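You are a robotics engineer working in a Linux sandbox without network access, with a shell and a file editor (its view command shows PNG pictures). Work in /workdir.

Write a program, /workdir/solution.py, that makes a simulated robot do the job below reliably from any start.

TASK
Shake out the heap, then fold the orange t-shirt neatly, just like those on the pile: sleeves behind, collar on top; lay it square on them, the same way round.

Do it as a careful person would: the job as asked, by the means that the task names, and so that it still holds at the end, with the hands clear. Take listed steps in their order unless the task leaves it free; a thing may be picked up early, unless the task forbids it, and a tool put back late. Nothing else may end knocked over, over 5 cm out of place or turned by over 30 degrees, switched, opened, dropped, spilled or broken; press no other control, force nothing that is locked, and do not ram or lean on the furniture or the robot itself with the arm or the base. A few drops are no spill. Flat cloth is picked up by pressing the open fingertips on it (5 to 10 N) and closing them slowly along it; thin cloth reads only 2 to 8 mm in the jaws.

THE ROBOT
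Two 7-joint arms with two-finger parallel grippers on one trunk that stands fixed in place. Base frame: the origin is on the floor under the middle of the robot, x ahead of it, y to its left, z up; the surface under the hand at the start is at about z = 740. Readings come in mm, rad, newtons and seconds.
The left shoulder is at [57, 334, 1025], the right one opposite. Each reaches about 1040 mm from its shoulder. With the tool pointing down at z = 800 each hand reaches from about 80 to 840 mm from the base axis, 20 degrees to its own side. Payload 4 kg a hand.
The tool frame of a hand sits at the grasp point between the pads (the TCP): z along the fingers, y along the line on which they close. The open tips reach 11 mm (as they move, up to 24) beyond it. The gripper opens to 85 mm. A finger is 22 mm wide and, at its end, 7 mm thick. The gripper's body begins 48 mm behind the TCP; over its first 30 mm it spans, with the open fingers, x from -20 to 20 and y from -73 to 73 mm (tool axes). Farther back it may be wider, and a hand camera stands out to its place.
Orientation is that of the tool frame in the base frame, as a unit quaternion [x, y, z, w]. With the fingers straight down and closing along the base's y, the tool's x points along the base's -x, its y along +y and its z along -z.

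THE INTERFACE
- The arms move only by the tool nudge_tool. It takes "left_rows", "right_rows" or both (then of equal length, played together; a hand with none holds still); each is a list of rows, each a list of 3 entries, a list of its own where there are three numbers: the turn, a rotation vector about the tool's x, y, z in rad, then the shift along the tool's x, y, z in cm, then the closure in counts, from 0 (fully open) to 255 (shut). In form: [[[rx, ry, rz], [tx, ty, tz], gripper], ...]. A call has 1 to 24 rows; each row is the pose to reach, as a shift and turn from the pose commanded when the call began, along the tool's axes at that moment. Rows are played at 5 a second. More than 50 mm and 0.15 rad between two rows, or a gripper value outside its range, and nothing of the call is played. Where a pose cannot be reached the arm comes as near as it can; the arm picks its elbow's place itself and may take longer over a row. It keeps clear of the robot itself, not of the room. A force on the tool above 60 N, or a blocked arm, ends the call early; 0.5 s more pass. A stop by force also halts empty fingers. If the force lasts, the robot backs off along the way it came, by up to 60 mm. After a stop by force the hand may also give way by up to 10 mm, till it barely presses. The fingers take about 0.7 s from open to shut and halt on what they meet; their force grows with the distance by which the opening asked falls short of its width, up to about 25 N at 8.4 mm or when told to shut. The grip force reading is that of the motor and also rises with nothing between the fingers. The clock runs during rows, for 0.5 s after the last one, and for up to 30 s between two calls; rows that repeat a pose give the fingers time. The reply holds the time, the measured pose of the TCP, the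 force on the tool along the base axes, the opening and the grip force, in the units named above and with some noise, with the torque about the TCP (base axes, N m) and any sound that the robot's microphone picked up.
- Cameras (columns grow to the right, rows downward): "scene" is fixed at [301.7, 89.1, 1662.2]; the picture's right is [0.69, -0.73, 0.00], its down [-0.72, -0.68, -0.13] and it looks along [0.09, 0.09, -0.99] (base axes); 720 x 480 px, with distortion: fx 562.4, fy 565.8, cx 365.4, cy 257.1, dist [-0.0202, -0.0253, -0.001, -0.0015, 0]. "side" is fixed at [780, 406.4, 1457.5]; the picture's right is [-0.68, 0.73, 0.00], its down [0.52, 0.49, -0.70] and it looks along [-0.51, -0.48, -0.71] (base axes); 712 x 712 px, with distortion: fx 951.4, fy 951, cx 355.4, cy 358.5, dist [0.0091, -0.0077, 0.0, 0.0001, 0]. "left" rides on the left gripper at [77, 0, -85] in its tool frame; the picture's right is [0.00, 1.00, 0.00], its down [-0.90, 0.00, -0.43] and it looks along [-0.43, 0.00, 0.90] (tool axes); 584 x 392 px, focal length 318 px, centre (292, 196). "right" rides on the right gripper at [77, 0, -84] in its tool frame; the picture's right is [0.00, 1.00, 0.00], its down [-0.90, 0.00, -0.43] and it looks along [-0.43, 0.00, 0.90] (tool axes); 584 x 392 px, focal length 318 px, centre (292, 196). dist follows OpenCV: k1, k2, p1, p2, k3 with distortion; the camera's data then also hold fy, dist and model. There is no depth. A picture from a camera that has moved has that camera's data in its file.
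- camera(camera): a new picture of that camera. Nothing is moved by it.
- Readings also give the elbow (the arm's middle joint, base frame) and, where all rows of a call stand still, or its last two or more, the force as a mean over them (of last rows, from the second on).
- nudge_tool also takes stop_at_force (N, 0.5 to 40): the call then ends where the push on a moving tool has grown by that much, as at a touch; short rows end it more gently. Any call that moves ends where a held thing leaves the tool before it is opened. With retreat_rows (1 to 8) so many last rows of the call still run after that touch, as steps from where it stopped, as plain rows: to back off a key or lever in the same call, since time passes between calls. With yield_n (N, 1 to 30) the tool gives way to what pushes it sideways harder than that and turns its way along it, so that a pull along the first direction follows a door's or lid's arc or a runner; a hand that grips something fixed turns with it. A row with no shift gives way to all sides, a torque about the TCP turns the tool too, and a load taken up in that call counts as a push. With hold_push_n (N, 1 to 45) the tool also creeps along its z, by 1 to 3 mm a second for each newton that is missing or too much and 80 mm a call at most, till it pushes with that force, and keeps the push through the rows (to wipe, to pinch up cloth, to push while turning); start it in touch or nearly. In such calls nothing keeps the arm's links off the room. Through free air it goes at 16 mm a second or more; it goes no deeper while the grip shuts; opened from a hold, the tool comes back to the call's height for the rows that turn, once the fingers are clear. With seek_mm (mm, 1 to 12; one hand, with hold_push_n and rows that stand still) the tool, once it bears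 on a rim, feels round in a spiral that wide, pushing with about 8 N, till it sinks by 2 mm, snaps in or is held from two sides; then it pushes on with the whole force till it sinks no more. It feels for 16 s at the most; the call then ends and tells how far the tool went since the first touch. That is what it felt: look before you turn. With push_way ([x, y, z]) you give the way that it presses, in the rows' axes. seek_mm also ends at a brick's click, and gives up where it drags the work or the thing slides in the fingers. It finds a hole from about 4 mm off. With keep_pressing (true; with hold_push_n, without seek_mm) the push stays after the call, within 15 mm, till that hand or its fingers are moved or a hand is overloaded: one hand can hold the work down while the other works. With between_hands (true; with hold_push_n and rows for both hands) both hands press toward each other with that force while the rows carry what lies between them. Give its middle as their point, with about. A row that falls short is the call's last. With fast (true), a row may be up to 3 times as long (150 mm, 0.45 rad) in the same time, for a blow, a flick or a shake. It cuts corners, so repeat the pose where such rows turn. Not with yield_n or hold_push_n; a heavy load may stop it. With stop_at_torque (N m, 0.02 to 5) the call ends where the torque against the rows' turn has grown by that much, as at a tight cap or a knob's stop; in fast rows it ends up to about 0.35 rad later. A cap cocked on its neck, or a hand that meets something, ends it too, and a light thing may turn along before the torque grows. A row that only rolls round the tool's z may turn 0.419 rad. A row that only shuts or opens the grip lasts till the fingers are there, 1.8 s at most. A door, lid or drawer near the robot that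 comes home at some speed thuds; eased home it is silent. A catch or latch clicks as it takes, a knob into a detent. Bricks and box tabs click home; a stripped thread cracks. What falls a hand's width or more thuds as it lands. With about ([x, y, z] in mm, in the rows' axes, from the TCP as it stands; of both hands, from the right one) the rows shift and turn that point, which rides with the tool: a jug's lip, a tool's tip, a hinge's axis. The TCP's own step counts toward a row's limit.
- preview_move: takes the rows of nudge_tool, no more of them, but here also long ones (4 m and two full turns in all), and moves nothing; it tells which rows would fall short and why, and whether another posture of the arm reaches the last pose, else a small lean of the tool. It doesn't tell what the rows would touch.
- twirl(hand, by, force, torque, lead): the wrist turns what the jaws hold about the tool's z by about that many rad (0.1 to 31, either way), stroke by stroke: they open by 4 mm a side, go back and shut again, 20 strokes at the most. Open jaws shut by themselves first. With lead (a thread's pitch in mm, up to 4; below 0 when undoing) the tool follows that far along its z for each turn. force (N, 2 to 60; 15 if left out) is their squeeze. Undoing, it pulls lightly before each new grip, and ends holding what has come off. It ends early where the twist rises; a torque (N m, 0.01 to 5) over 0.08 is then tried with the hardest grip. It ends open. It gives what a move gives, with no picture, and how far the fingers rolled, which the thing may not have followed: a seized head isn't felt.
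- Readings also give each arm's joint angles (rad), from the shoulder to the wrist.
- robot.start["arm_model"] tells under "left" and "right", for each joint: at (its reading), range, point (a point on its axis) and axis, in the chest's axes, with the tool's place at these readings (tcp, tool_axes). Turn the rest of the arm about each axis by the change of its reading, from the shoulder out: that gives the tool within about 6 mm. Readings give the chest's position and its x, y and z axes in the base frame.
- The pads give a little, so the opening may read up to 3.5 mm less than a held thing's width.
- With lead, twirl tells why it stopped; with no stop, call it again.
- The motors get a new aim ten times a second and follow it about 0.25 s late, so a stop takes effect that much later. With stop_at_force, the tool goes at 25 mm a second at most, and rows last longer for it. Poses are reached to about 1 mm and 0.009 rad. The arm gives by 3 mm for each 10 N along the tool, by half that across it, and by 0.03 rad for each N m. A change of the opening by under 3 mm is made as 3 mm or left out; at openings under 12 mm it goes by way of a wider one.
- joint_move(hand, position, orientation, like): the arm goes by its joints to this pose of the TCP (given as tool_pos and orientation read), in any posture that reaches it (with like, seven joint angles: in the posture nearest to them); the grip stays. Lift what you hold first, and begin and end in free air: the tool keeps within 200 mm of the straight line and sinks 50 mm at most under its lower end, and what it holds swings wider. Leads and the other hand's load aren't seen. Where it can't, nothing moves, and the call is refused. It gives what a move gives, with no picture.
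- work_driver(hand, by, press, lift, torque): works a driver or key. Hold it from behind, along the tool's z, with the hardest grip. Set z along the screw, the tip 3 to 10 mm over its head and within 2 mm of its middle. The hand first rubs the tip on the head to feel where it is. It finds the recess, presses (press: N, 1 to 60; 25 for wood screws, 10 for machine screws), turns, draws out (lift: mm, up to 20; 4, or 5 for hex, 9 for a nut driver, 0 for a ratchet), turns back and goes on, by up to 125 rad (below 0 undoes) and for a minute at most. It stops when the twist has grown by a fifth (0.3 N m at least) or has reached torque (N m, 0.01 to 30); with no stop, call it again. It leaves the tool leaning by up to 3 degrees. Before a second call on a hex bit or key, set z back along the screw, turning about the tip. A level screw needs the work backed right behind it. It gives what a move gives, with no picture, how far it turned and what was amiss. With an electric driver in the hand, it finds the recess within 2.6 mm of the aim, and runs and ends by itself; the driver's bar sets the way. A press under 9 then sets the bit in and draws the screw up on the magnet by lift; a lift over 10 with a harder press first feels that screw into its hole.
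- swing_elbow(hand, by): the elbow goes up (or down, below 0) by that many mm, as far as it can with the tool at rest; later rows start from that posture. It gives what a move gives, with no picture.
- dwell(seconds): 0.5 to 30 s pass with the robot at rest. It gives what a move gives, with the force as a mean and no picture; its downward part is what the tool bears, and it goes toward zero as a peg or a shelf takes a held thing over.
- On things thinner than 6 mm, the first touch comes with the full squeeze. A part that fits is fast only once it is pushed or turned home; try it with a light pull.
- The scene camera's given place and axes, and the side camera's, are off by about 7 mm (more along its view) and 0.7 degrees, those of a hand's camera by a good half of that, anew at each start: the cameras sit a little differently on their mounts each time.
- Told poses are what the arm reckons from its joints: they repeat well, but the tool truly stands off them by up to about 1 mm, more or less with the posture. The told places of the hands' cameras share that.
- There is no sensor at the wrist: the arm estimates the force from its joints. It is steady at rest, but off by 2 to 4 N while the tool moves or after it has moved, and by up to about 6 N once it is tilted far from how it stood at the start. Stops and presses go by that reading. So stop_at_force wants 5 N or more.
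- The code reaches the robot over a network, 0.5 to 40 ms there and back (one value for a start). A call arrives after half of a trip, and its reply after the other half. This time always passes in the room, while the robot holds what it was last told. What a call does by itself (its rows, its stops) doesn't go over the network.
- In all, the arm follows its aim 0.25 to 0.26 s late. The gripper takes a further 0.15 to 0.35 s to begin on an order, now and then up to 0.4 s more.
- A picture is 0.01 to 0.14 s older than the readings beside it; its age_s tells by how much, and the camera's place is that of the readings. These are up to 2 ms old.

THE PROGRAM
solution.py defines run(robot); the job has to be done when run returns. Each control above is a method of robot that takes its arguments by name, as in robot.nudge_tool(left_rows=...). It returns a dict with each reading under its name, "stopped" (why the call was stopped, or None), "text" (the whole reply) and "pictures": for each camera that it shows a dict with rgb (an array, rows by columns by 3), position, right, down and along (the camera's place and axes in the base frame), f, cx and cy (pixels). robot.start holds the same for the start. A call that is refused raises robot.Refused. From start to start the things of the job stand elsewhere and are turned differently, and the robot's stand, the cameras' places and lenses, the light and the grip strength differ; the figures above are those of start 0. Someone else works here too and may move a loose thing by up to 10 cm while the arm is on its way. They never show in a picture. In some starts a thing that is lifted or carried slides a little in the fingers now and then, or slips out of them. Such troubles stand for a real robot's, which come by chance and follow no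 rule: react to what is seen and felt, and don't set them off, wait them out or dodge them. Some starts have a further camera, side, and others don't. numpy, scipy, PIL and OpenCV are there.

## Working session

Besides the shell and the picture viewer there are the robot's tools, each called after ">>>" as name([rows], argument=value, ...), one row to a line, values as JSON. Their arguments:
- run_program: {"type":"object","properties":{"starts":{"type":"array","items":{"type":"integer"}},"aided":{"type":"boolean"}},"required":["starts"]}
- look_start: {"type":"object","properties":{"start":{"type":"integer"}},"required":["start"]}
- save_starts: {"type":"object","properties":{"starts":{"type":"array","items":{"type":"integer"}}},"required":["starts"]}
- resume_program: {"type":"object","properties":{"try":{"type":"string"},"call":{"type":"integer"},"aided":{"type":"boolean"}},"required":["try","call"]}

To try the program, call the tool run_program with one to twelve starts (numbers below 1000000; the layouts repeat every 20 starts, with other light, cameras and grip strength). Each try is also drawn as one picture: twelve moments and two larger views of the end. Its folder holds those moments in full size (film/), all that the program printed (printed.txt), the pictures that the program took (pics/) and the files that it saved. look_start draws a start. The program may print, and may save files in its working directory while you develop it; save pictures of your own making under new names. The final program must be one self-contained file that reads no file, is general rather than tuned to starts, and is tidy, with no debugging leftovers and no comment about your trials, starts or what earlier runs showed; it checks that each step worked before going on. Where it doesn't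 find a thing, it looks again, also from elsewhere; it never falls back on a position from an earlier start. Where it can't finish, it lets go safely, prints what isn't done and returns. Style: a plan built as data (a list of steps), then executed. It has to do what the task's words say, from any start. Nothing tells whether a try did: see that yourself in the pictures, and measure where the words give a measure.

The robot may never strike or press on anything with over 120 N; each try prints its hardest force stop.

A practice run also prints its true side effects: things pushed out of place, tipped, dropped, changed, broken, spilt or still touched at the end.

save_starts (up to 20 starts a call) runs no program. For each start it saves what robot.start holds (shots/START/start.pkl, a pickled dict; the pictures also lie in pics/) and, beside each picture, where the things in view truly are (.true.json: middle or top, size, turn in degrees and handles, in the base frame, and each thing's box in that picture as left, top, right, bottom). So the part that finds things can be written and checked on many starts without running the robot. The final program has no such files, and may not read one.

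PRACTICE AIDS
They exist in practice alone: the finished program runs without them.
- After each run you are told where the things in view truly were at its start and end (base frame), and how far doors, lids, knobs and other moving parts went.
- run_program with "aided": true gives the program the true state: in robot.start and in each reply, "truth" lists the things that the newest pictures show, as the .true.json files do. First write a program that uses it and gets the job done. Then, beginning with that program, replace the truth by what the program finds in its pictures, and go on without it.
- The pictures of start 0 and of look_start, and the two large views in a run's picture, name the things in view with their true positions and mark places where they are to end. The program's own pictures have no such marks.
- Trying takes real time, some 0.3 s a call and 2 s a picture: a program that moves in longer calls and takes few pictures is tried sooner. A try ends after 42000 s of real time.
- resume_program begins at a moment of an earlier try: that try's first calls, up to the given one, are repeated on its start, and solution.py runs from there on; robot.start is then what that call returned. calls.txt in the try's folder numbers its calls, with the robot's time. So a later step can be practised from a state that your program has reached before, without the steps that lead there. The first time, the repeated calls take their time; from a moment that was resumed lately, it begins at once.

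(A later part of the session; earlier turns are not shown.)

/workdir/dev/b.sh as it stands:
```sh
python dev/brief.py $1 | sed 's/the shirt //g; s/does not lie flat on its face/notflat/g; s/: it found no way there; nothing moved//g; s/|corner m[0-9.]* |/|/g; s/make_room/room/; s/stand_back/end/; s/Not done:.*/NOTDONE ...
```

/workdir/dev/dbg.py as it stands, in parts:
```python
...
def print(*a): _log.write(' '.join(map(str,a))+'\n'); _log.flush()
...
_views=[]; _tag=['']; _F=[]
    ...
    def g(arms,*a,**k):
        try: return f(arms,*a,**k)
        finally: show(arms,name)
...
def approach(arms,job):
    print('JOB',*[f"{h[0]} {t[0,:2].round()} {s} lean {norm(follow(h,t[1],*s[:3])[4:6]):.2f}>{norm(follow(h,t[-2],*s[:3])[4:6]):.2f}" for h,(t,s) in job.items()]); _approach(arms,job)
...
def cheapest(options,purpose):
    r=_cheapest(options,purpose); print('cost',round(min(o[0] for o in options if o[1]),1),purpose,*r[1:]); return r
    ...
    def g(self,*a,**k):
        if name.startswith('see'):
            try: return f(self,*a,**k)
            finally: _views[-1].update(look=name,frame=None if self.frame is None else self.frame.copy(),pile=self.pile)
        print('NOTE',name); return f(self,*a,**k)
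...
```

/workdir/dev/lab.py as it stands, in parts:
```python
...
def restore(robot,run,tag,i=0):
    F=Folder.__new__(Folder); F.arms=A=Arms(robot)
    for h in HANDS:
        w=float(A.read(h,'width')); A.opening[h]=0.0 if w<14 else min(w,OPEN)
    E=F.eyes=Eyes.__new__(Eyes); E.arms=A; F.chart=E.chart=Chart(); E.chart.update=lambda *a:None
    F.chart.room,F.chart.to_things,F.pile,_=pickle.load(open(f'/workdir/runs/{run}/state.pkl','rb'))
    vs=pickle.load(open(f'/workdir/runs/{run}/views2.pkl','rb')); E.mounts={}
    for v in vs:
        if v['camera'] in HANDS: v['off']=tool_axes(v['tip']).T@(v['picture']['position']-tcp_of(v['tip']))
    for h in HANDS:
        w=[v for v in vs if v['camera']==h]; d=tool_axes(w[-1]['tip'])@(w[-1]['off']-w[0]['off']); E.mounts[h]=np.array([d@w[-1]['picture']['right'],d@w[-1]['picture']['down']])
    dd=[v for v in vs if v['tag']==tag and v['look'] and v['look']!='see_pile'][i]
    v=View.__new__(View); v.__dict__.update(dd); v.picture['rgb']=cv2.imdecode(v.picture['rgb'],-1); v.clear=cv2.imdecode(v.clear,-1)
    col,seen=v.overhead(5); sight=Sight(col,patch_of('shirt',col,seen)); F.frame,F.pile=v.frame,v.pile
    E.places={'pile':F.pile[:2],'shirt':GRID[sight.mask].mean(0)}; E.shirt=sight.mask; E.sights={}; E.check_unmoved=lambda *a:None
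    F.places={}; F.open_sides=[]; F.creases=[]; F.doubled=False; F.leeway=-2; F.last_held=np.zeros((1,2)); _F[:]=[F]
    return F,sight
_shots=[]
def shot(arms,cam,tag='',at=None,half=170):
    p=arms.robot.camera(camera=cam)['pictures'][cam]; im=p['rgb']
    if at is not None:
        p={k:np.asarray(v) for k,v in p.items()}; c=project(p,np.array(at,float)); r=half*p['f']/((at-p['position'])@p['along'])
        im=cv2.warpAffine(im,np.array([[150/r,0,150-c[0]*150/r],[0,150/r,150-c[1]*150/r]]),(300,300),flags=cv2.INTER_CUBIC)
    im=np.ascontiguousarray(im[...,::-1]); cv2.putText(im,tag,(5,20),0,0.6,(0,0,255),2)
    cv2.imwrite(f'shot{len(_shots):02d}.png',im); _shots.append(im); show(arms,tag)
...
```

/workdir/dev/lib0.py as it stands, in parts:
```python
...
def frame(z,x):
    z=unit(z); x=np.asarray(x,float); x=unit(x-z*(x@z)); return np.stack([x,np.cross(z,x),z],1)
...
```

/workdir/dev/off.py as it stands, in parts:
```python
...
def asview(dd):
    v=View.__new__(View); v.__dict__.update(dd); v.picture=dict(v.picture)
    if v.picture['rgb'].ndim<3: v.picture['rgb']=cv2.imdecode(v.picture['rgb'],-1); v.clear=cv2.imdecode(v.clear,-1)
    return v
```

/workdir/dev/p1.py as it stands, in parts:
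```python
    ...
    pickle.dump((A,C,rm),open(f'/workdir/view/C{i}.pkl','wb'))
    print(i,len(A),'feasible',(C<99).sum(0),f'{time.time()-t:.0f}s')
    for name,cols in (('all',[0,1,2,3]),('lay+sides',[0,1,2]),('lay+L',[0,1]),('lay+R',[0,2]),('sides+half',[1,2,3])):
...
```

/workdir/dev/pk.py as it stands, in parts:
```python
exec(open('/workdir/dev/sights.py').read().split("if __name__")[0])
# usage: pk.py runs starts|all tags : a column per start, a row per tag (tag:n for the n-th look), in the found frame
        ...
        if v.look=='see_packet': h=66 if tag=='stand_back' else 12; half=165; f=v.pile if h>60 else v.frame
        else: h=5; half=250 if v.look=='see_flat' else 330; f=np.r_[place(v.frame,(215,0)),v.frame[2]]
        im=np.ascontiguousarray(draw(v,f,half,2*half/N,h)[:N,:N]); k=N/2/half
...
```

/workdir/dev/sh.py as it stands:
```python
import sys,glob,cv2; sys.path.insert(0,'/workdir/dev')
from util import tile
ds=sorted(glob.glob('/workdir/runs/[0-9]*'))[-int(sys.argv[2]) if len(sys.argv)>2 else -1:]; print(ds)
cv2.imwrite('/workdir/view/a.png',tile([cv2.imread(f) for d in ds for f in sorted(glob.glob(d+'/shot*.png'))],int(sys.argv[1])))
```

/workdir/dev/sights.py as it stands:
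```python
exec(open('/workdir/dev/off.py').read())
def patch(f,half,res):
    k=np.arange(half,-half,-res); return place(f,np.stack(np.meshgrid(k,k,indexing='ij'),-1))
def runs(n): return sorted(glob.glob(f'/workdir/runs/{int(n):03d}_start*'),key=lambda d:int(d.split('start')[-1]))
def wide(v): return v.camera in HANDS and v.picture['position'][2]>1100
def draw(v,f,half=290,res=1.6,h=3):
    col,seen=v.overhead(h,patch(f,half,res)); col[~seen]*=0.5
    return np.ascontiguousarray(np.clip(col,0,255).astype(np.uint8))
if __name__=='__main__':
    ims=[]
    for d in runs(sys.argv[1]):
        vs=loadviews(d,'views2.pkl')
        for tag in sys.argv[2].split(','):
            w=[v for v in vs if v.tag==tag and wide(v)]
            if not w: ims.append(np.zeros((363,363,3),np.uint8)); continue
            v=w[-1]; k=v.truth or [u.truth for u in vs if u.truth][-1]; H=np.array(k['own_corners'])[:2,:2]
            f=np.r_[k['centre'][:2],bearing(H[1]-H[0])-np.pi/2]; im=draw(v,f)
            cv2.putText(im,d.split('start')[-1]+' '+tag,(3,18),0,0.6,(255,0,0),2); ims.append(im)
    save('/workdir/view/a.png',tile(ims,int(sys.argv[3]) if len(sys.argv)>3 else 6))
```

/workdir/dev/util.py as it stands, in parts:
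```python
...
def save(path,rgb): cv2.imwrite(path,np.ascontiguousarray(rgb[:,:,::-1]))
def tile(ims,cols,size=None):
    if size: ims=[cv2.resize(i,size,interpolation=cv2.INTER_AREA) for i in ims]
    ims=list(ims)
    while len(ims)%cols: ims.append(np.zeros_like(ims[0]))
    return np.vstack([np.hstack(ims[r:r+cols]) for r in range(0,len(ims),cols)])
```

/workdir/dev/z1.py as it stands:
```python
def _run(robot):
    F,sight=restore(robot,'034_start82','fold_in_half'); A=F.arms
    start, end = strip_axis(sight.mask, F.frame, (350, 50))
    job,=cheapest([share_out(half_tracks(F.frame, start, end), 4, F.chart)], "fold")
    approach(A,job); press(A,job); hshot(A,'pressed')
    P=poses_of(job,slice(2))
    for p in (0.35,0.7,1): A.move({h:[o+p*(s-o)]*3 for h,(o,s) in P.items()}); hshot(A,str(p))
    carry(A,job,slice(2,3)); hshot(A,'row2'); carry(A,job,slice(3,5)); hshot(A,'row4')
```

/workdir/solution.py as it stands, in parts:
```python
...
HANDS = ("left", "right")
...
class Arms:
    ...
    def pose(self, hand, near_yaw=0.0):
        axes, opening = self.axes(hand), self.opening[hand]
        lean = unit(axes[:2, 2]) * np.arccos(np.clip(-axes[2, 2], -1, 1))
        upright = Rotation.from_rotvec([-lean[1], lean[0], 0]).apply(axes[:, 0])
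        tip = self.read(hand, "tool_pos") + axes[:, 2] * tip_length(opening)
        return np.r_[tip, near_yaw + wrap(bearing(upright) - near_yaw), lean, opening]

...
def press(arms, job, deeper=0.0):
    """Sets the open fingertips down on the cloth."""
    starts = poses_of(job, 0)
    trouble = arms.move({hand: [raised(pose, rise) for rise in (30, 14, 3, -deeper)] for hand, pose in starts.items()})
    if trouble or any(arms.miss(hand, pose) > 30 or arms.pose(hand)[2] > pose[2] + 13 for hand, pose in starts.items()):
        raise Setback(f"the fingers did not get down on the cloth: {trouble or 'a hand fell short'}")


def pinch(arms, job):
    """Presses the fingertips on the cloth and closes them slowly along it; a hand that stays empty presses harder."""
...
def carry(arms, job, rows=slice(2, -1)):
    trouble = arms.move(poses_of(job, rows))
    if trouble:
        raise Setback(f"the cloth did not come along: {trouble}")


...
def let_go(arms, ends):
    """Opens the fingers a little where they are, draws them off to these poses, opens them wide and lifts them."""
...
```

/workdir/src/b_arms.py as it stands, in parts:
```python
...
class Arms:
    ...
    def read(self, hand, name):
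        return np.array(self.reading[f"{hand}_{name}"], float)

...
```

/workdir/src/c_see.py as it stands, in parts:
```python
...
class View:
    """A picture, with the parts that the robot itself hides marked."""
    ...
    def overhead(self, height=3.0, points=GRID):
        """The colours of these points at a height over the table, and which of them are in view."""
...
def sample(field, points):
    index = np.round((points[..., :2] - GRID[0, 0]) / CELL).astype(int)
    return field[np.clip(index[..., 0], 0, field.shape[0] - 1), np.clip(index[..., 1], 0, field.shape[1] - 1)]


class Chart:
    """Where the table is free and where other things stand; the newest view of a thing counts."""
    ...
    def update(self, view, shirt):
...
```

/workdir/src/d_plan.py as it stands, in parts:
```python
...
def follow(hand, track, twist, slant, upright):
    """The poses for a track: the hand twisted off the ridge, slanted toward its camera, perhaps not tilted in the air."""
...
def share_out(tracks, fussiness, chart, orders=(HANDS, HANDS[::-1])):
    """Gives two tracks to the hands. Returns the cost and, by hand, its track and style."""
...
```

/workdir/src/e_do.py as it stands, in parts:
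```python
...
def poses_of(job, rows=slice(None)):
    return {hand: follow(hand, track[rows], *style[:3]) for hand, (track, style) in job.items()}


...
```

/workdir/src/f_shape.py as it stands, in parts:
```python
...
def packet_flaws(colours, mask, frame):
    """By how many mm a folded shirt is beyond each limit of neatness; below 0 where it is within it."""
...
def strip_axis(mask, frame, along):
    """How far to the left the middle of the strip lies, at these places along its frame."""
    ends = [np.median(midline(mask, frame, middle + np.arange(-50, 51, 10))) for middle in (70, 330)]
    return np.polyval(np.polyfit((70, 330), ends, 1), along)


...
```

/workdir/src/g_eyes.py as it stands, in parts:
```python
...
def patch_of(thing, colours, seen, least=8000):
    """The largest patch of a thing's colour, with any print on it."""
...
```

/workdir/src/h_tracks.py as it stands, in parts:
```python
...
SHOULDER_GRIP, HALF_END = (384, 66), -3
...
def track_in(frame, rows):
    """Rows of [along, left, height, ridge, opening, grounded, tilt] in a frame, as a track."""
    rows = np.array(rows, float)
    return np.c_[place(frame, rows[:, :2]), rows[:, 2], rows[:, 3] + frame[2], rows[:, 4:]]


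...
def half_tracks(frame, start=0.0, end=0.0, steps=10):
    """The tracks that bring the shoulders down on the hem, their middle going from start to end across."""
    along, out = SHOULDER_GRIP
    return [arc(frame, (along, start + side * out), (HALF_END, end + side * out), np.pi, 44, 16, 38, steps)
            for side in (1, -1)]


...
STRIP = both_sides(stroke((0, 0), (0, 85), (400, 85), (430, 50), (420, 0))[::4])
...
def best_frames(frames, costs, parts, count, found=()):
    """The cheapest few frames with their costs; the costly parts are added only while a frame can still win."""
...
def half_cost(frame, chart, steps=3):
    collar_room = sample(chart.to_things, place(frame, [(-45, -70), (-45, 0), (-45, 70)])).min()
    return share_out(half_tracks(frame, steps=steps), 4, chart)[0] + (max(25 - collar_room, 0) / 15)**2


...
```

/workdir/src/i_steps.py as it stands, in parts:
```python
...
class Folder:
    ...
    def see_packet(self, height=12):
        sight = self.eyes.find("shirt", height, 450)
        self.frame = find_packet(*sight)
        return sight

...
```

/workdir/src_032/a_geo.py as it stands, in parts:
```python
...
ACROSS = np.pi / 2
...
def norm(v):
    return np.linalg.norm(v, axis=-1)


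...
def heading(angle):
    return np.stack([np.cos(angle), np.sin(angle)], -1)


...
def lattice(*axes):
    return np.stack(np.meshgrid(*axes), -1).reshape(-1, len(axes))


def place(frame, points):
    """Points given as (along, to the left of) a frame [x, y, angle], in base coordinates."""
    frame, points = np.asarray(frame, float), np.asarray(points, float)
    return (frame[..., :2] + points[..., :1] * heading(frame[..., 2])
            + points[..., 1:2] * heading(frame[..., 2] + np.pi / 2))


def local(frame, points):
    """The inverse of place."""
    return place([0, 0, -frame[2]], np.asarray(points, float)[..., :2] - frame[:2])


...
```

```bash
cd /workdir && cat dev/off.py && cat > dev/k1.py <<'E'
exec(open('/workdir/dev/sights.py').read().split("if __name__")[0])
ims=[]
for n in sys.argv[1].split(','):
  for d in runs(n):
    s=d.split('start')[-1]
    if sys.argv[2]!='all' and s not in sys.argv[2].split(','): continue
    vs=pickle.load(open(d+'/views2.pkl','rb')); w=[v for v in vs if v['tag']=='fold_in_half' and v['look']=='see_flat']
    if not w: continue
    v=asview(w[0]); st=pickle.load(open(d+'/state.pkl','rb')); ch=Chart(); ch.room,ch.to_things=st[:2]
    m=patch_of('shirt',*v.overhead(5)); a,b=strip_axis(m,v.frame,(350,50))
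    c,job=share_out(half_tracks(v.frame,a,b),4,ch)
    print(s,v.frame.round(2),round(c,1),*[f"{h[0]} {t[0,:2].round()} {st_} lean {norm(follow(h,t[1],*st_[:3])[4:6]):.2f}" for h,(t,st_) in job.items()])
    f=np.r_[place(v.frame,(350,0)),v.frame[2]]; half=130; N=300; im=np.ascontiguousarray(draw(v,f,half,2*half/N,5)[:N,:N]); k=N/2/half
    for h,P in poses_of(job,slice(2)).items():
        for p,col in zip(P,((255,0,0),(0,0,255))):
            for sd in (1,-1):
                q=place(p[[0,1,3]],np.array([(-11,p[6]/2),(11,p[6]/2),(11,p[6]/2+7),(-11,p[6]/2+7)])*[1,sd]); q=local(f,q)
                cv2.polylines(im,[(N/2-q[:,::-1]*k).astype(np.int32)],True,col,1)
    cv2.putText(im,s,(3,18),0,0.6,(255,0,0),2); ims.append(im)
save('/workdir/view/a.png',tile(ims,6))
E
python dev/k1.py 34 all
```

```text
import sys,glob,pickle,os,json,time
sys.path.insert(0,'/workdir/dev')
from util import save,tile
for _f in sorted(glob.glob('/workdir/src/[a-y]_*.py')): exec(compile(open(_f).read(),_f,'exec'))
np.set_printoptions(suppress=True,linewidth=200,precision=2)
def loadviews(d,name='views.pkl'):
    out=[]
    for dd in pickle.load(open(f'{d}/{name}','rb')):
        v=View.__new__(View); v.__dict__.update(dd); out.append(v)
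        if v.picture['rgb'].ndim<3: v.picture['rgb']=cv2.imdecode(v.picture['rgb'],-1); v.clear=cv2.imdecode(v.clear,-1)
    return out
def up(im): return np.ascontiguousarray(np.clip(im,0,255).astype(np.uint8)[::-1,::-1])
def px(p): 
    p=np.asarray(p,float); return np.round(np.stack([(GRID[0,-1,1]-p[...,1])/CELL,(GRID[-1,0,0]-p[...,0])/CELL],-1)).astype(np.int32)
def rundir(i): return sorted(d for d in glob.glob(f'/workdir/runs/*_start{i}') if os.path.exists(d+'/views.pkl'))[-1]
def asview(dd):
    v=View.__new__(View); v.__dict__.update(dd); v.picture=dict(v.picture)
    if v.picture['rgb'].ndim<3: v.picture['rgb']=cv2.imdecode(v.picture['rgb'],-1); v.clear=cv2.imdecode(v.clear,-1)
    return v
80 [ 831.17 -168.63    2.3 ] 2.1 l [614. 182.] [2.88 0.   0.   0.9 ] lean 0.07 r [516.  93.] [ 0.52 -0.3   0.    0.  ] lean 0.27
82 [471.22 226.48  -0.38] 5.6 l [873. 139.] [-0.79  0.    1.    0.45] lean 0.56 r [825.  17.] [-0.26  0.3   0.    0.45] lean 0.83
87 [ 540.93 -607.61    0.77] 4.7 l [ 773. -264.] [-2.88  0.    0.    0.45] lean 0.87 r [ 865. -359.] [-2.62  0.    0.    0.45] lean 0.36
90 [385.07 -42.57  -0.29] 6.3 l [793. -94.] [-2.36  0.    0.    0.45] lean 0.56 r [ 756. -220.] [-2.88 -0.3   1.    0.  ] lean 0.30
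91 [ 697.79 -200.57    2.31] 1.3 l [473. 144.] [-2.88 -0.3   0.    0.45] lean 0.33 r [376.  55.] [-3.14  0.3   0.    0.45] lean 0.31
92 [419.71 382.29  -0.52] 3.0 l [808. 244.] [-0.26  0.    0.    0.45] lean 0.29 r [743. 129.] [0.26 0.3  0.   0.45] lean 0.90
93 [ 549.13 -282.82    1.76] 1.8 l [406. 103.] [ 0.26 -0.3   0.    0.45] lean 0.29 r [536. 128.] [-3.14  0.    0.    0.9 ] lean 0.07
95 [ 372.7  -678.87    0.53] 8.2 l [ 688. -413.] [-2.88  0.    1.    0.9 ] lean 1.12 r [ 754. -527.] [-2.88  0.    0.    0.45] lean 0.12
96 [531.58 132.5   -0.66] 5.7 l [898. -57.] [-1.05  0.    0.    0.45] lean 0.79 r [ 817. -161.] [0.   0.3  0.   0.45] lean 0.64
97 [ 371.9  -592.48    0.94] 3.6 l [ 554. -223.] [-3.14  0.3   1.    0.9 ] lean 0.52 r [ 661. -301.] [-2.88  0.    0.    0.45] lean 0.07
98 [367.58 563.76  -1.12] 1.7 l [609. 230.] [ 0.26 -0.3   0.    0.9 ] lean 0.29 r [491. 172.] [-3.14  0.    0.    0.45] lean 0.07
99 [566.37 215.84  -1.72] 2.5 l [ 440. -176.] [-3.14 -0.3   0.    0.9 ] lean 0.31 r [ 571. -196.] [-0.26  0.    0.    0.45] lean 0.07
```

View /workdir/view/a.png

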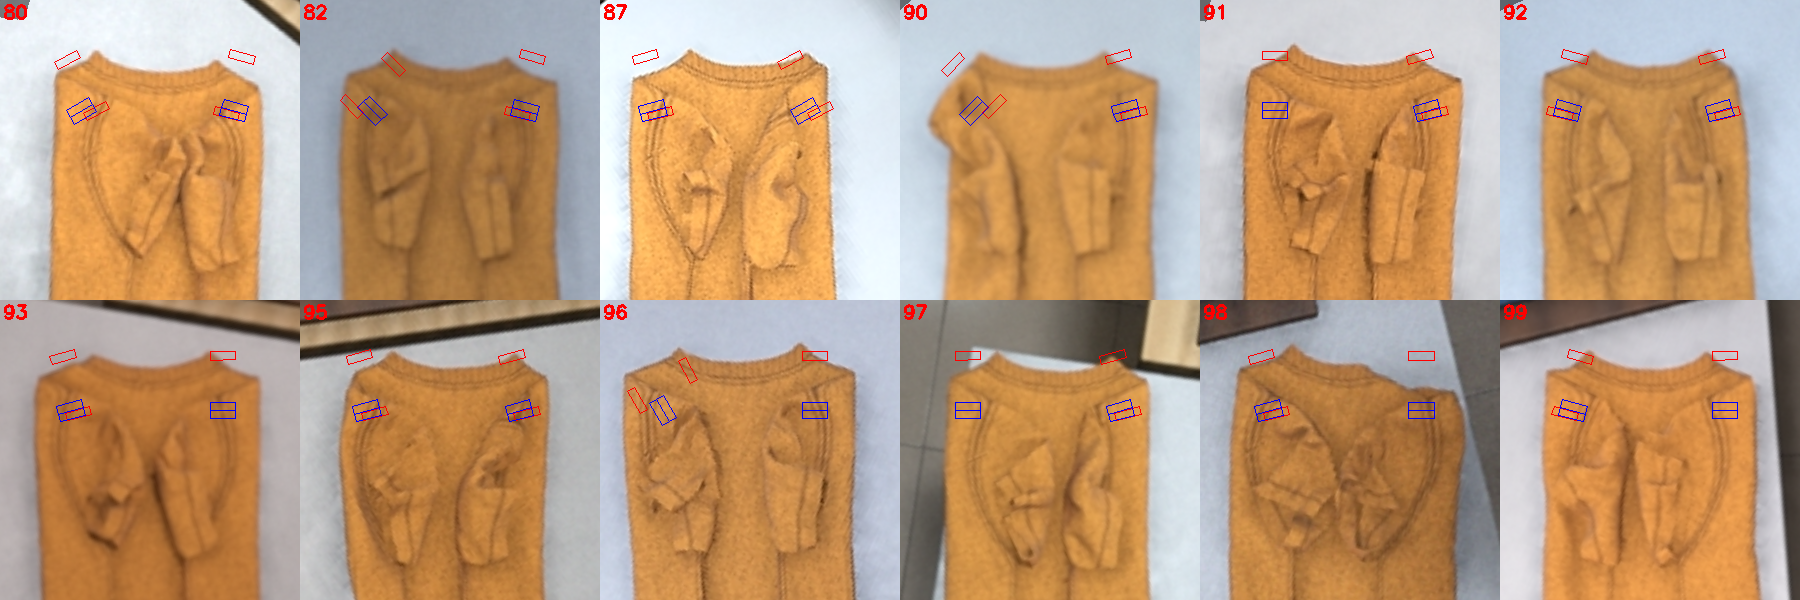

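```bash
cd /workdir && N=300 python dev/pk.py 34 80,90,87,82,96,98 line_up,stand_back
```

```text
(no output)
```

View /workdir/view/a.png

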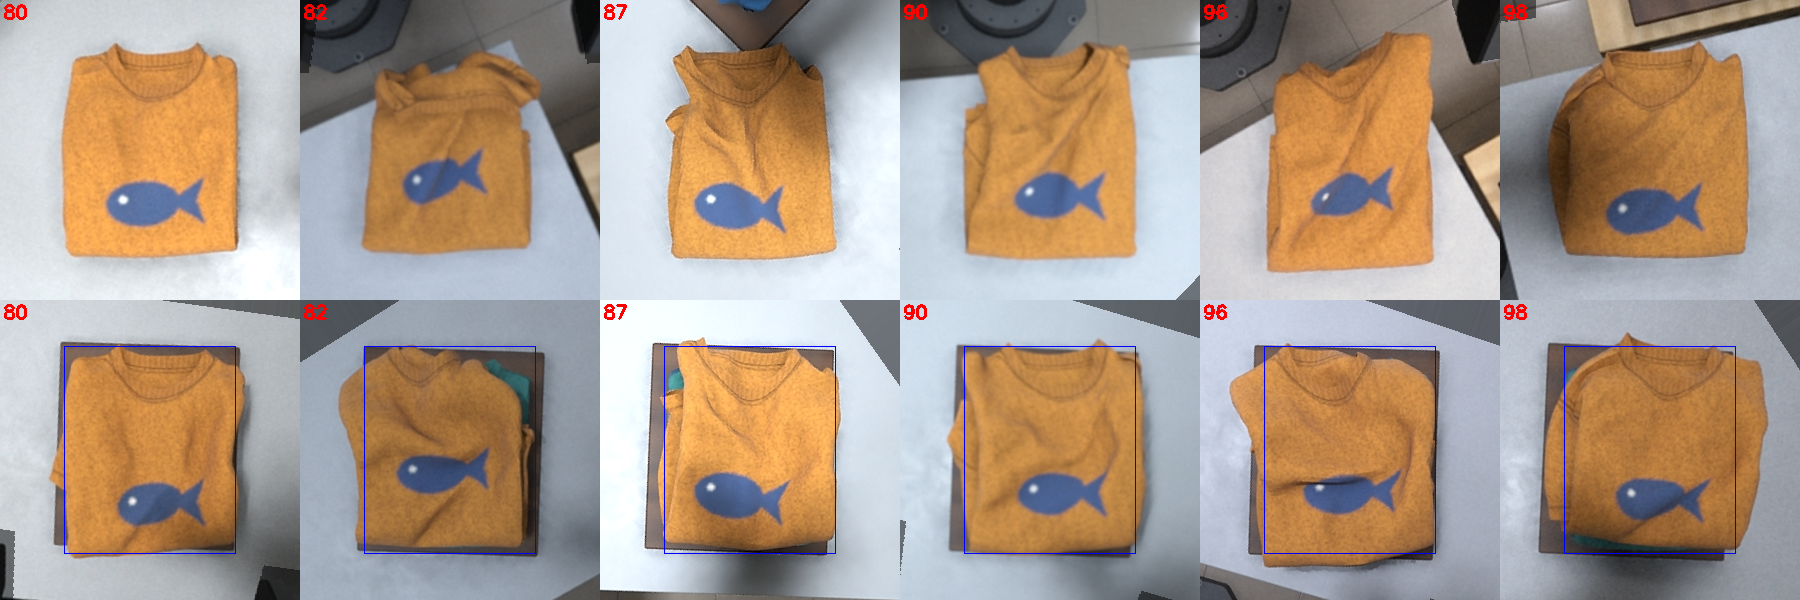

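```bash
cd /workdir && cat > dev/z2.py <<'E'
def arc2(frame, start, end, inward, opening, landing, brush, steps, skew=0.0, mirror=1.0, tilt=-0.35):
    start, end, time = np.array(start, float), np.array(end, float), np.linspace(0, 1, steps + 1)[1:]
    ridge, part = inward - ACROSS, 0.25 * (1 - np.cos(np.pi * time)) + 0.5 * time
    heights = 2 + landing * time + 0.41 * norm(end - start) * np.sin(np.pi * time)
    last=skew*(1-2*mirror)
    return track_in(frame, [[*(start - opening / 2 * heading(inward+skew)), -1, ridge+skew, opening, 1, 0.07],
                            [*start, 1.5, ridge+skew, 0, 1, 0.07]]
                    + [[*(start + p * (end - start)), h, ridge+skew*(1-2*p*mirror), 0, 0, tilt * p] for p, h in zip(part, heights)]
                    + [[*(end + brush * heading(inward+last)), 36, ridge+last, 22, 0, tilt]])
def half2(frame,start,end,skews,mirror):
    along, out = SHOULDER_GRIP
    return [arc2(frame, (along, start + side * out), (HALF_END, end + side * out), np.pi, 48, 16, 38, 10, side*s, mirror) for side,s in zip((1, -1),skews)]
def pshot(F,tag,h=12):
    sight=F.see_packet(h); v=View.__new__(View); v.__dict__.update(_views[-1]); k=np.arange(165,-165,-1.1)[:300]
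    f=F.pile if h>60 else F.frame
    col,_=v.overhead(h,place(f,np.stack(np.meshgrid(k,k,indexing='ij'),-1))); im=np.ascontiguousarray(np.clip(col,0,255).astype(np.uint8)[...,::-1])
    cv2.putText(im,tag,(5,20),0,0.6,(0,0,255),2); cv2.imwrite(f'shot{len(_shots):02d}.png',im); _shots.append(im)
    print('NOTE',tag,[int(x) for x in packet_flaws(*sight,F.frame).values()]); return sight
E
cat > dev/k2.py <<'E'
exec(open('/workdir/dev/sights.py').read().split("if __name__")[0]); exec(open('/workdir/dev/z2.py').read())
for s in sys.argv[1].split(','):
    d=f'/workdir/runs/034_start{s}'
    vs=pickle.load(open(d+'/views2.pkl','rb')); w=[v for v in vs if v['tag']=='fold_in_half' and v['look']=='see_flat']
    v=asview(w[0]); st=pickle.load(open(d+'/state.pkl','rb')); ch=Chart(); ch.room,ch.to_things=st[:2]
    for mirror in (1,0):
      R=[]
      for sk in lattice(*[[-0.2,0.1,0.4,0.7,1.0]]*2):
        c,job=share_out(half2(v.frame,0,0,sk,mirror),200,ch)
        if job: R.append((c,sk,job))
      for c,sk,job in sorted(R,key=cost_of)[:3]: print(s,mirror,sk,round(c,1),*[f"{h[0]} {st_} lean {norm(follow(h,t[1],*st_[:3])[4:6]):.2f}" for h,(t,st_) in job.items()])
E
python dev/k2.py 82,96,90,87,95,92
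```

```text
82 1 [1.  0.7] 4.0 l [-3.14  0.3   0.    0.9 ] lean 0.92 r [0.   0.3  1.   0.45] lean 0.75
82 1 [1. 1.] 4.1 l [-3.14  0.3   0.    0.9 ] lean 0.92 r [0.   0.3  1.   0.45] lean 0.77
82 1 [1.  0.4] 4.2 l [-3.14  0.3   0.    0.9 ] lean 0.92 r [0.   0.3  1.   0.45] lean 0.79
82 0 [ 1.  -0.2] 20.3 l [-3.14  0.    1.    0.45] lean 0.62 r [-0.26  0.3   0.    0.45] lean 0.95
82 0 [ 0.7 -0.2] 33.7 l [-2.88  0.    1.    0.45] lean 0.66 r [-0.26  0.3   0.    0.45] lean 0.95
82 0 [-0.2  0.4] 54.6 l [-0.52  0.    0.    0.45] lean 0.60 r [0.   0.3  1.   0.45] lean 0.79
96 1 [1.  0.4] 18.9 l [-2.88  0.    0.    0.9 ] lean 1.02 r [-3.14 -0.3   1.    0.  ] lean 0.30
96 1 [1.  0.1] 19.7 l [-2.88  0.    0.    0.9 ] lean 1.02 r [-3.14 -0.3   1.    0.  ] lean 0.30
96 1 [1.  0.7] 31.3 l [-2.88  0.    0.    0.9 ] lean 1.02 r [ 2.88 -0.3   0.    0.9 ] lean 0.29
96 0 [ 1.  -0.2] 19.8 l [-2.88  0.    1.    0.45] lean 1.02 r [0.   0.3  0.   0.45] lean 0.70
96 0 [1.  0.4] 34.1 l [-2.88  0.    1.    0.45] lean 1.02 r [ 2.88 -0.3   0.    0.9 ] lean 0.29
96 0 [0.7 0.4] 71.5 l [-2.62  0.    1.    0.45] lean 1.12 r [ 2.88 -0.3   0.    0.9 ] lean 0.29
90 1 [1.  0.7] 2.6 l [-3.14  0.3   0.    0.45] lean 0.79 r [-3.14 -0.3   1.    0.  ] lean 0.30
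90 1 [1.  0.4] 3.2 l [-3.14  0.3   0.    0.45] lean 0.79 r [-3.14 -0.3   1.    0.45] lean 0.30
90 1 [1. 1.] 3.2 l [-3.14  0.3   0.    0.45] lean 0.79 r [-3.14 -0.3   1.    0.  ] lean 0.30
90 0 [ 1.  -0.2] 4.4 l [-3.14  0.    1.    0.45] lean 0.49 r [-3.14 -0.3   1.    0.  ] lean 0.30
90 0 [ 0.7 -0.2] 5.6 l [-3.14  0.3   1.    0.45] lean 0.91 r [-3.14 -0.3   1.    0.  ] lean 0.30
90 0 [1.  0.1] 17.9 l [-3.14  0.3   1.    0.45] lean 0.79 r [-2.88 -0.3   1.    0.  ] lean 0.30
87 1 [ 0.7 -0.2] 4.4 l [-3.14  0.    0.    0.45] lean 1.12 r [-3.14  0.    0.    0.45] lean 0.47
87 1 [ 0.4 -0.2] 5.2 l [-3.14  0.    1.    0.45] lean 1.12 r [-3.14  0.    0.    0.45] lean 0.47
87 1 [ 0.1 -0.2] 6.4 l [-3.14  0.    1.    0.45] lean 0.95 r [-3.14  0.    0.    0.45] lean 0.47
87 0 [ 0.1 -0.2] 6.9 l [-3.14  0.    1.    0.45] lean 0.95 r [-3.14  0.    0.    0.45] lean 0.47
87 0 [-0.2 -0.2] 9.6 l [-3.14  0.    1.    0.9 ] lean 1.06 r [-3.14  0.    0.    0.45] lean 0.47
87 0 [-0.2  0.1] 23.2 l [-3.14  0.    1.    0.9 ] lean 1.06 r [-2.88  0.    0.    0.45] lean 0.48
95 1 [ 0.7 -0.2] 22.5 l [2.88 0.   1.   0.9 ] lean 1.12 r [-3.14  0.    0.    0.45] lean 0.13
95 1 [0.7 0.1] 22.7 l [2.88 0.   1.   0.9 ] lean 1.12 r [-3.14  0.    0.    0.45] lean 0.17
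95 1 [0.7 0.4] 24.5 l [2.88 0.   1.   0.9 ] lean 1.12 r [-3.14  0.    0.    0.45] lean 0.27
92 1 [1.  0.4] 2.4 l [-3.14  0.3   1.    0.9 ] lean 0.61 r [0.   0.3  0.   0.45] lean 0.70
92 1 [1.  0.7] 2.5 l [-3.14  0.3   1.    0.9 ] lean 0.61 r [0.   0.3  0.   0.45] lean 0.72
92 1 [1.  0.1] 2.6 l [-3.14  0.3   1.    0.9 ] lean 0.61 r [0.   0.3  0.   0.45] lean 0.73
92 0 [ 1.  -0.2] 2.7 l [-3.14  0.3   1.    0.45] lean 0.61 r [0.   0.3  0.   0.45] lean 0.83
92 0 [1.  0.1] 2.8 l [-3.14  0.3   1.    0.45] lean 0.61 r [0.   0.3  0.   0.45] lean 0.73
92 0 [-0.2 -0.2] 3.3 l [0.   0.   0.   0.45] lean 0.31 r [0.   0.3  0.   0.45] lean 0.83
```

```bash
cd /workdir && cat > dev/mkl.sh <<'E'
#!/bin/sh
cd /workdir; cat src/[a-y]_*.py dev/dbg.py dev/lab.py dev/z2.py dev/$1.py > solution.py; python -c "import ast;ast.parse(open('solution.py').read())"
E
cat > dev/z1.py <<'E'
_judge=lambda *a,**k: None
def hshot(A,t):
    for h in HANDS: shot(A,h,h[0]+' '+t,A.pose(h)[:3],95)
def _run(robot):
    F,sight=restore(robot,'034_start82','fold_in_half'); A=F.arms
    start, end = strip_axis(sight.mask, F.frame, (350, 50))
    job,=cheapest([share_out(half2(F.frame, start, end,(1,0.7),1), 200, F.chart)], "fold")
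    approach(A,job); press(A,job); hshot(A,'pressed'); pinch(A,job); hshot(A,'shut')
    carry(A,job,slice(2,7)); shot(A,'scene','top',np.r_[place(F.frame,(200,0)),800],250)
    carry(A,job,slice(7,-1)); shot(A,'scene','end',np.r_[place(F.frame,(100,0)),750],250); hshot(A,'end')
    let_go(A,poses_of(job,-1)); F.eyes.places['shirt']=place(F.frame,(70,0)); pshot(F,'packet')
E
sh dev/mkl.sh z1
```

```text
(no output)
```

>>> resume_program(try="034_start82", call=95, aided=true)

```text
start 82: the program ran to its end; ended at 319 s after 22 calls; force stops 0; side effects: none; picture: runs/037_start82/film.png
truly, at the start (base frame, mm): small orange t-shirt middle [651.0, 142.0, 772.0], its own corners (two of the hem, then the upper outer ends) [[729.0, 158.0, 741.0], [658.0, 140.0, 741.0], [589.0, 233.0, 741.0], [716.0, 74.0, 741.0]], the middle of its top edge [565.0, 154.0, 745.0], 21% lying open; squeezer cone middle [623.0, 419.0, 773.0], turned -83.0 degrees; squeezer beaker middle [655.0, 528.0, 787.0], turned -83.0 degrees; pip ring middle [710.0, 429.0, 759.0], turned -83.0 degrees; squeezer board middle [721.0, 487.0, 746.0], turned -83.0 degrees; squeezer cover middle [812.0, 438.0, 785.0], turned -83.0 degrees; squeezer strainer middle [779.0, 548.0, 765.0], turned -83.0 degrees; folded teal t-shirt middle [692.0, -222.0, 783.0], turned -113.0 degrees; folded blue t-shirt middle [700.0, -218.0, 762.0], turned -116.0 degrees
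truly, at the end (base frame, mm): small orange t-shirt middle [547.0, 199.0, 755.0], its own corners (two of the hem, then the upper outer ends) [[468.0, 196.0, 751.0], [488.0, 259.0, 753.0], [546.0, 261.0, 751.0], [515.0, 140.0, 760.0]], the middle of its top edge [452.0, 237.0, 742.0], 31% lying open; squeezer cone middle [623.0, 419.0, 773.0], turned -83.0 degrees
```

```bash
cd /workdir && python dev/sh.py 5 && cat $(ls -d runs/0* | tail -1)/log.txt | cut -c1-200
```

```text
['/workdir/runs/037_start82']
cost 4.0 fold
JOB l [872. 161.] [-3.14  0.3   0.    0.9 ] lean 0.93>0.46 r [816.   4.] [0.   0.3  1.   0.45] lean 0.75>0.30
[ 11] approach t 289.5 l p[873 162 859] F[-0.4, -0.5, 2.8] w47.7 r p[817   4 859] F[2.1, -0.4, 1.1] w48.0
[ 11] press t 291.0 l p[873 162 752] F[0.2, 0.4, 6.0] w48.0 r p[816   4 750] F[1.6, -0.6, 4.2] w48.0
[  1] l pressed t 291.0 l p[873 162 752] F[0.2, 0.4, 6.0] w48.0 r p[816   4 750] F[1.6, -0.6, 4.2] w48.0
[  1] r pressed t 291.0 l p[873 162 752] F[0.2, 0.4, 6.0] w48.0 r p[816   4 750] F[1.6, -0.6, 4.2] w48.0
[ 14] press t 292.3 l p[873 162 752] F[0.6, -0.1, 7.5] w48.0 r p[816   5 750] F[2.4, -1.1, 5.3] w48.0
[ 42] pinch t 295.2 l p[856 149 752] F[0.8, -0.3, 8.9] w4.0 r p[806  23 751] F[4.3, -0.9, 7.0] w4.0
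[  1] l shut t 295.2 l p[856 149 752] F[0.8, -0.3, 8.9] w4.0 r p[806  23 751] F[4.3, -0.9, 7.0] w4.0
[  1] r shut t 295.2 l p[856 149 752] F[0.8, -0.3, 8.9] w4.0 r p[806  23 751] F[4.3, -0.9, 7.0] w4.0
[ 66] carry t 299.1 l p[670 216 906] F[0.3, 0.0, 1.1] w4.0 r p[622  96 908] F[2.2, 0.6, 0.2] w4.0
[  1] top t 299.1 l p[670 216 906] F[0.3, 0.0, 1.1] w4.0 r p[622  96 908] F[2.2, 0.6, 0.2] w4.0
[ 48] carry t 302.0 l p[494 290 762] F[1.2, 1.3, 0.7] w4.0 r p[444 165 761] F[0.6, 0.3, 0.2] w3.7
[  1] end t 302.0 l p[494 290 762] F[1.2, 1.3, 0.7] w4.0 r p[444 165 761] F[0.6, 0.3, 0.2] w3.7
[  1] l end t 302.0 l p[494 290 762] F[1.2, 1.3, 0.7] w4.0 r p[444 165 761] F[0.6, 0.3, 0.2] w3.7
[  1] r end t 302.0 l p[494 290 762] F[1.2, 1.3, 0.7] w4.0 r p[444 165 761] F[0.6, 0.3, 0.2] w3.7
[ 25] let_go t 305.0 l p[485 327 895] F[0.5, 0.7, 0.6] w58.0 r p[409 154 893] F[0.7, 0.5, -1.0] w57.7
NOTE packet [-12, 17, -51, -1, -17, -13]
```

View /workdir/view/a.png

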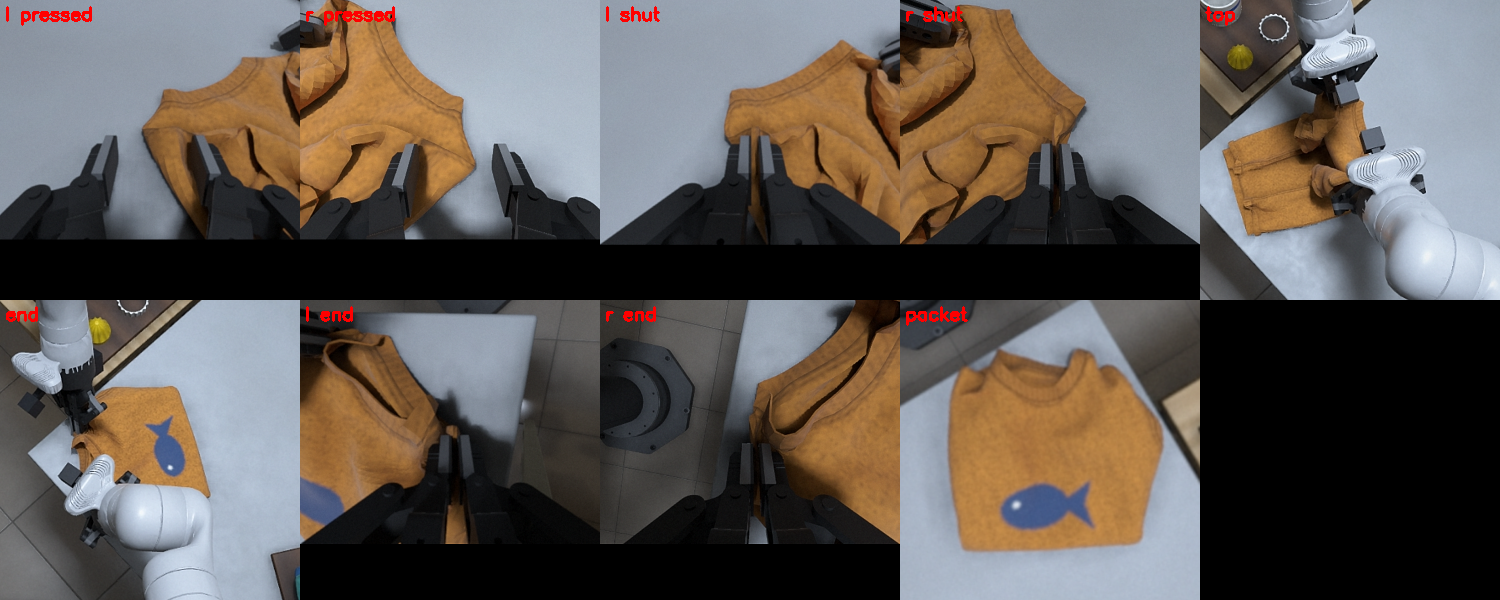

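```bash
cd /workdir && cat > dev/k3.py <<'E'
exec(open('/workdir/dev/sights.py').read().split("if __name__")[0])
ims=[]
for s in sys.argv[1].split(','):
    d=sorted(g for g in glob.glob(f'/workdir/runs/03[34]_start{s}'))[-1]
    vs=pickle.load(open(d+'/views2.pkl','rb')); w=[v for v in vs if v['tag']=='make_room' and v['look']=='see_flat']
    v=asview(w[0]); st=pickle.load(open(d+'/state.pkl','rb')); ch=Chart(); ch.room,ch.to_things=st[:2]; fr=v.frame
    moves = lattice(np.arange(-260, 261, 20), np.arange(-260, 261, 20), np.arange(-9, 10) * 0.15)
    middles = np.r_[place(fr, (215, 0)), fr[2]] + moves
    frames = np.c_[place(middles, (-215, 0)), middles[:, 2]]
    P=place(frames[:,None],STRIP); th=sample(ch.to_things,P).min(-1); ro=sample(ch.room,P).min(-1)
    OV=float(sys.argv[2])
    costs=(np.maximum(20-th,0)/20)**2+100*((th<0)|(ro<-OV))+norm(moves*[1,1,250])/600
    t=time.time(); B=best_frames(frames,costs,[lambda f:half_cost(f,ch)],1); g=B[0][1]
    c,job=share_out(half_tracks(g),4,ch)
    print(s,fr.round(2),'->',g.round(2),round(c,1),sample(ch.room,place(g,STRIP)).min(),f'{time.time()-t:.0f}s',*[f"{h[0]} {st_[:3]} lean {norm(follow(h,t[1],*st_[:3])[4:6]):.2f}" for h,(t,st_) in job.items()])
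    f=np.r_[600,place(fr,(215,0))[1],0]; half=450; N=360; k=N/2/half; im=np.ascontiguousarray(draw(v,f,half,2*half/N,0)[:N,:N])
    R=sample(ch.room,patch(f,half,2*half/N))[:N,:N]; im[np.abs(R)<3]=(255,255,0)
    cv2.polylines(im,[(N/2-local(f,place(g,[(0,85),(400,85),(430,0),(400,-85),(0,-85)]))[:,::-1]*k).astype(np.int32)],True,(255,0,0),1)
    cv2.putText(im,s,(3,18),0,0.6,(255,0,0),2); ims.append(im)
save('/workdir/view/a.png',tile(ims,4))
E
python dev/k3.py 82,96,90,92,83,87,95,97 50
```

```text
82 [498.65 121.37   0.01] -> [444.71 352.63  -1.34] 1.8 -49.53799 45s l [-0.26  0.    0.  ] lean 0.07 r [-2.88 -0.3   0.  ] lean 0.33
96 [497.81  14.61  -0.27] -> [492.16 185.02  -1.32] 3.1 -50.0 63s l [-0.52  0.    0.  ] lean 0.33 r [-3.14 -0.3   0.  ] lean 0.31
90 [384.95 -42.51  -0.29] -> [390.65 155.99  -1.19] 3.0 -42.0 94s l [-0.52  0.    0.  ] lean 0.23 r [-3.14 -0.3   0.  ] lean 0.31
92 [419.69 382.29  -0.52] -> [279.69 462.29  -0.52] 1.3 18.0 121s l [ 0.  -0.3  0. ] lean 0.31 r [0. 0. 1.] lean 0.24
83 [433.59  67.83  -0.12] -> [373.16 290.82  -1.32] 1.6 -48.0 84s l [0. 0. 0.] lean 0.07 r [-3.14  0.    0.  ] lean 0.07
87 [ 542.3  -608.54    0.78] -> [ 252.07 -486.81    0.33] 1.8 44.0 28s l [-3.14  0.    1.  ] lean 0.51 r [-3.14 -0.3   0.  ] lean 0.31
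95 [ 364.63 -698.63    0.45] -> [ 400.82 -584.96    1.2 ] 1.9 -41.181393 4s l [0. 0. 0.] lean 0.07 r [-3.14  0.    0.  ] lean 0.07
97 [ 415.15 -675.3     0.8 ] -> [ 379.96 -555.87    0.95] 2.1 -37.993793 3s l [ 0.  -0.3  1. ] lean 0.30 r [-3.14  0.    0.  ] lean 0.07
```

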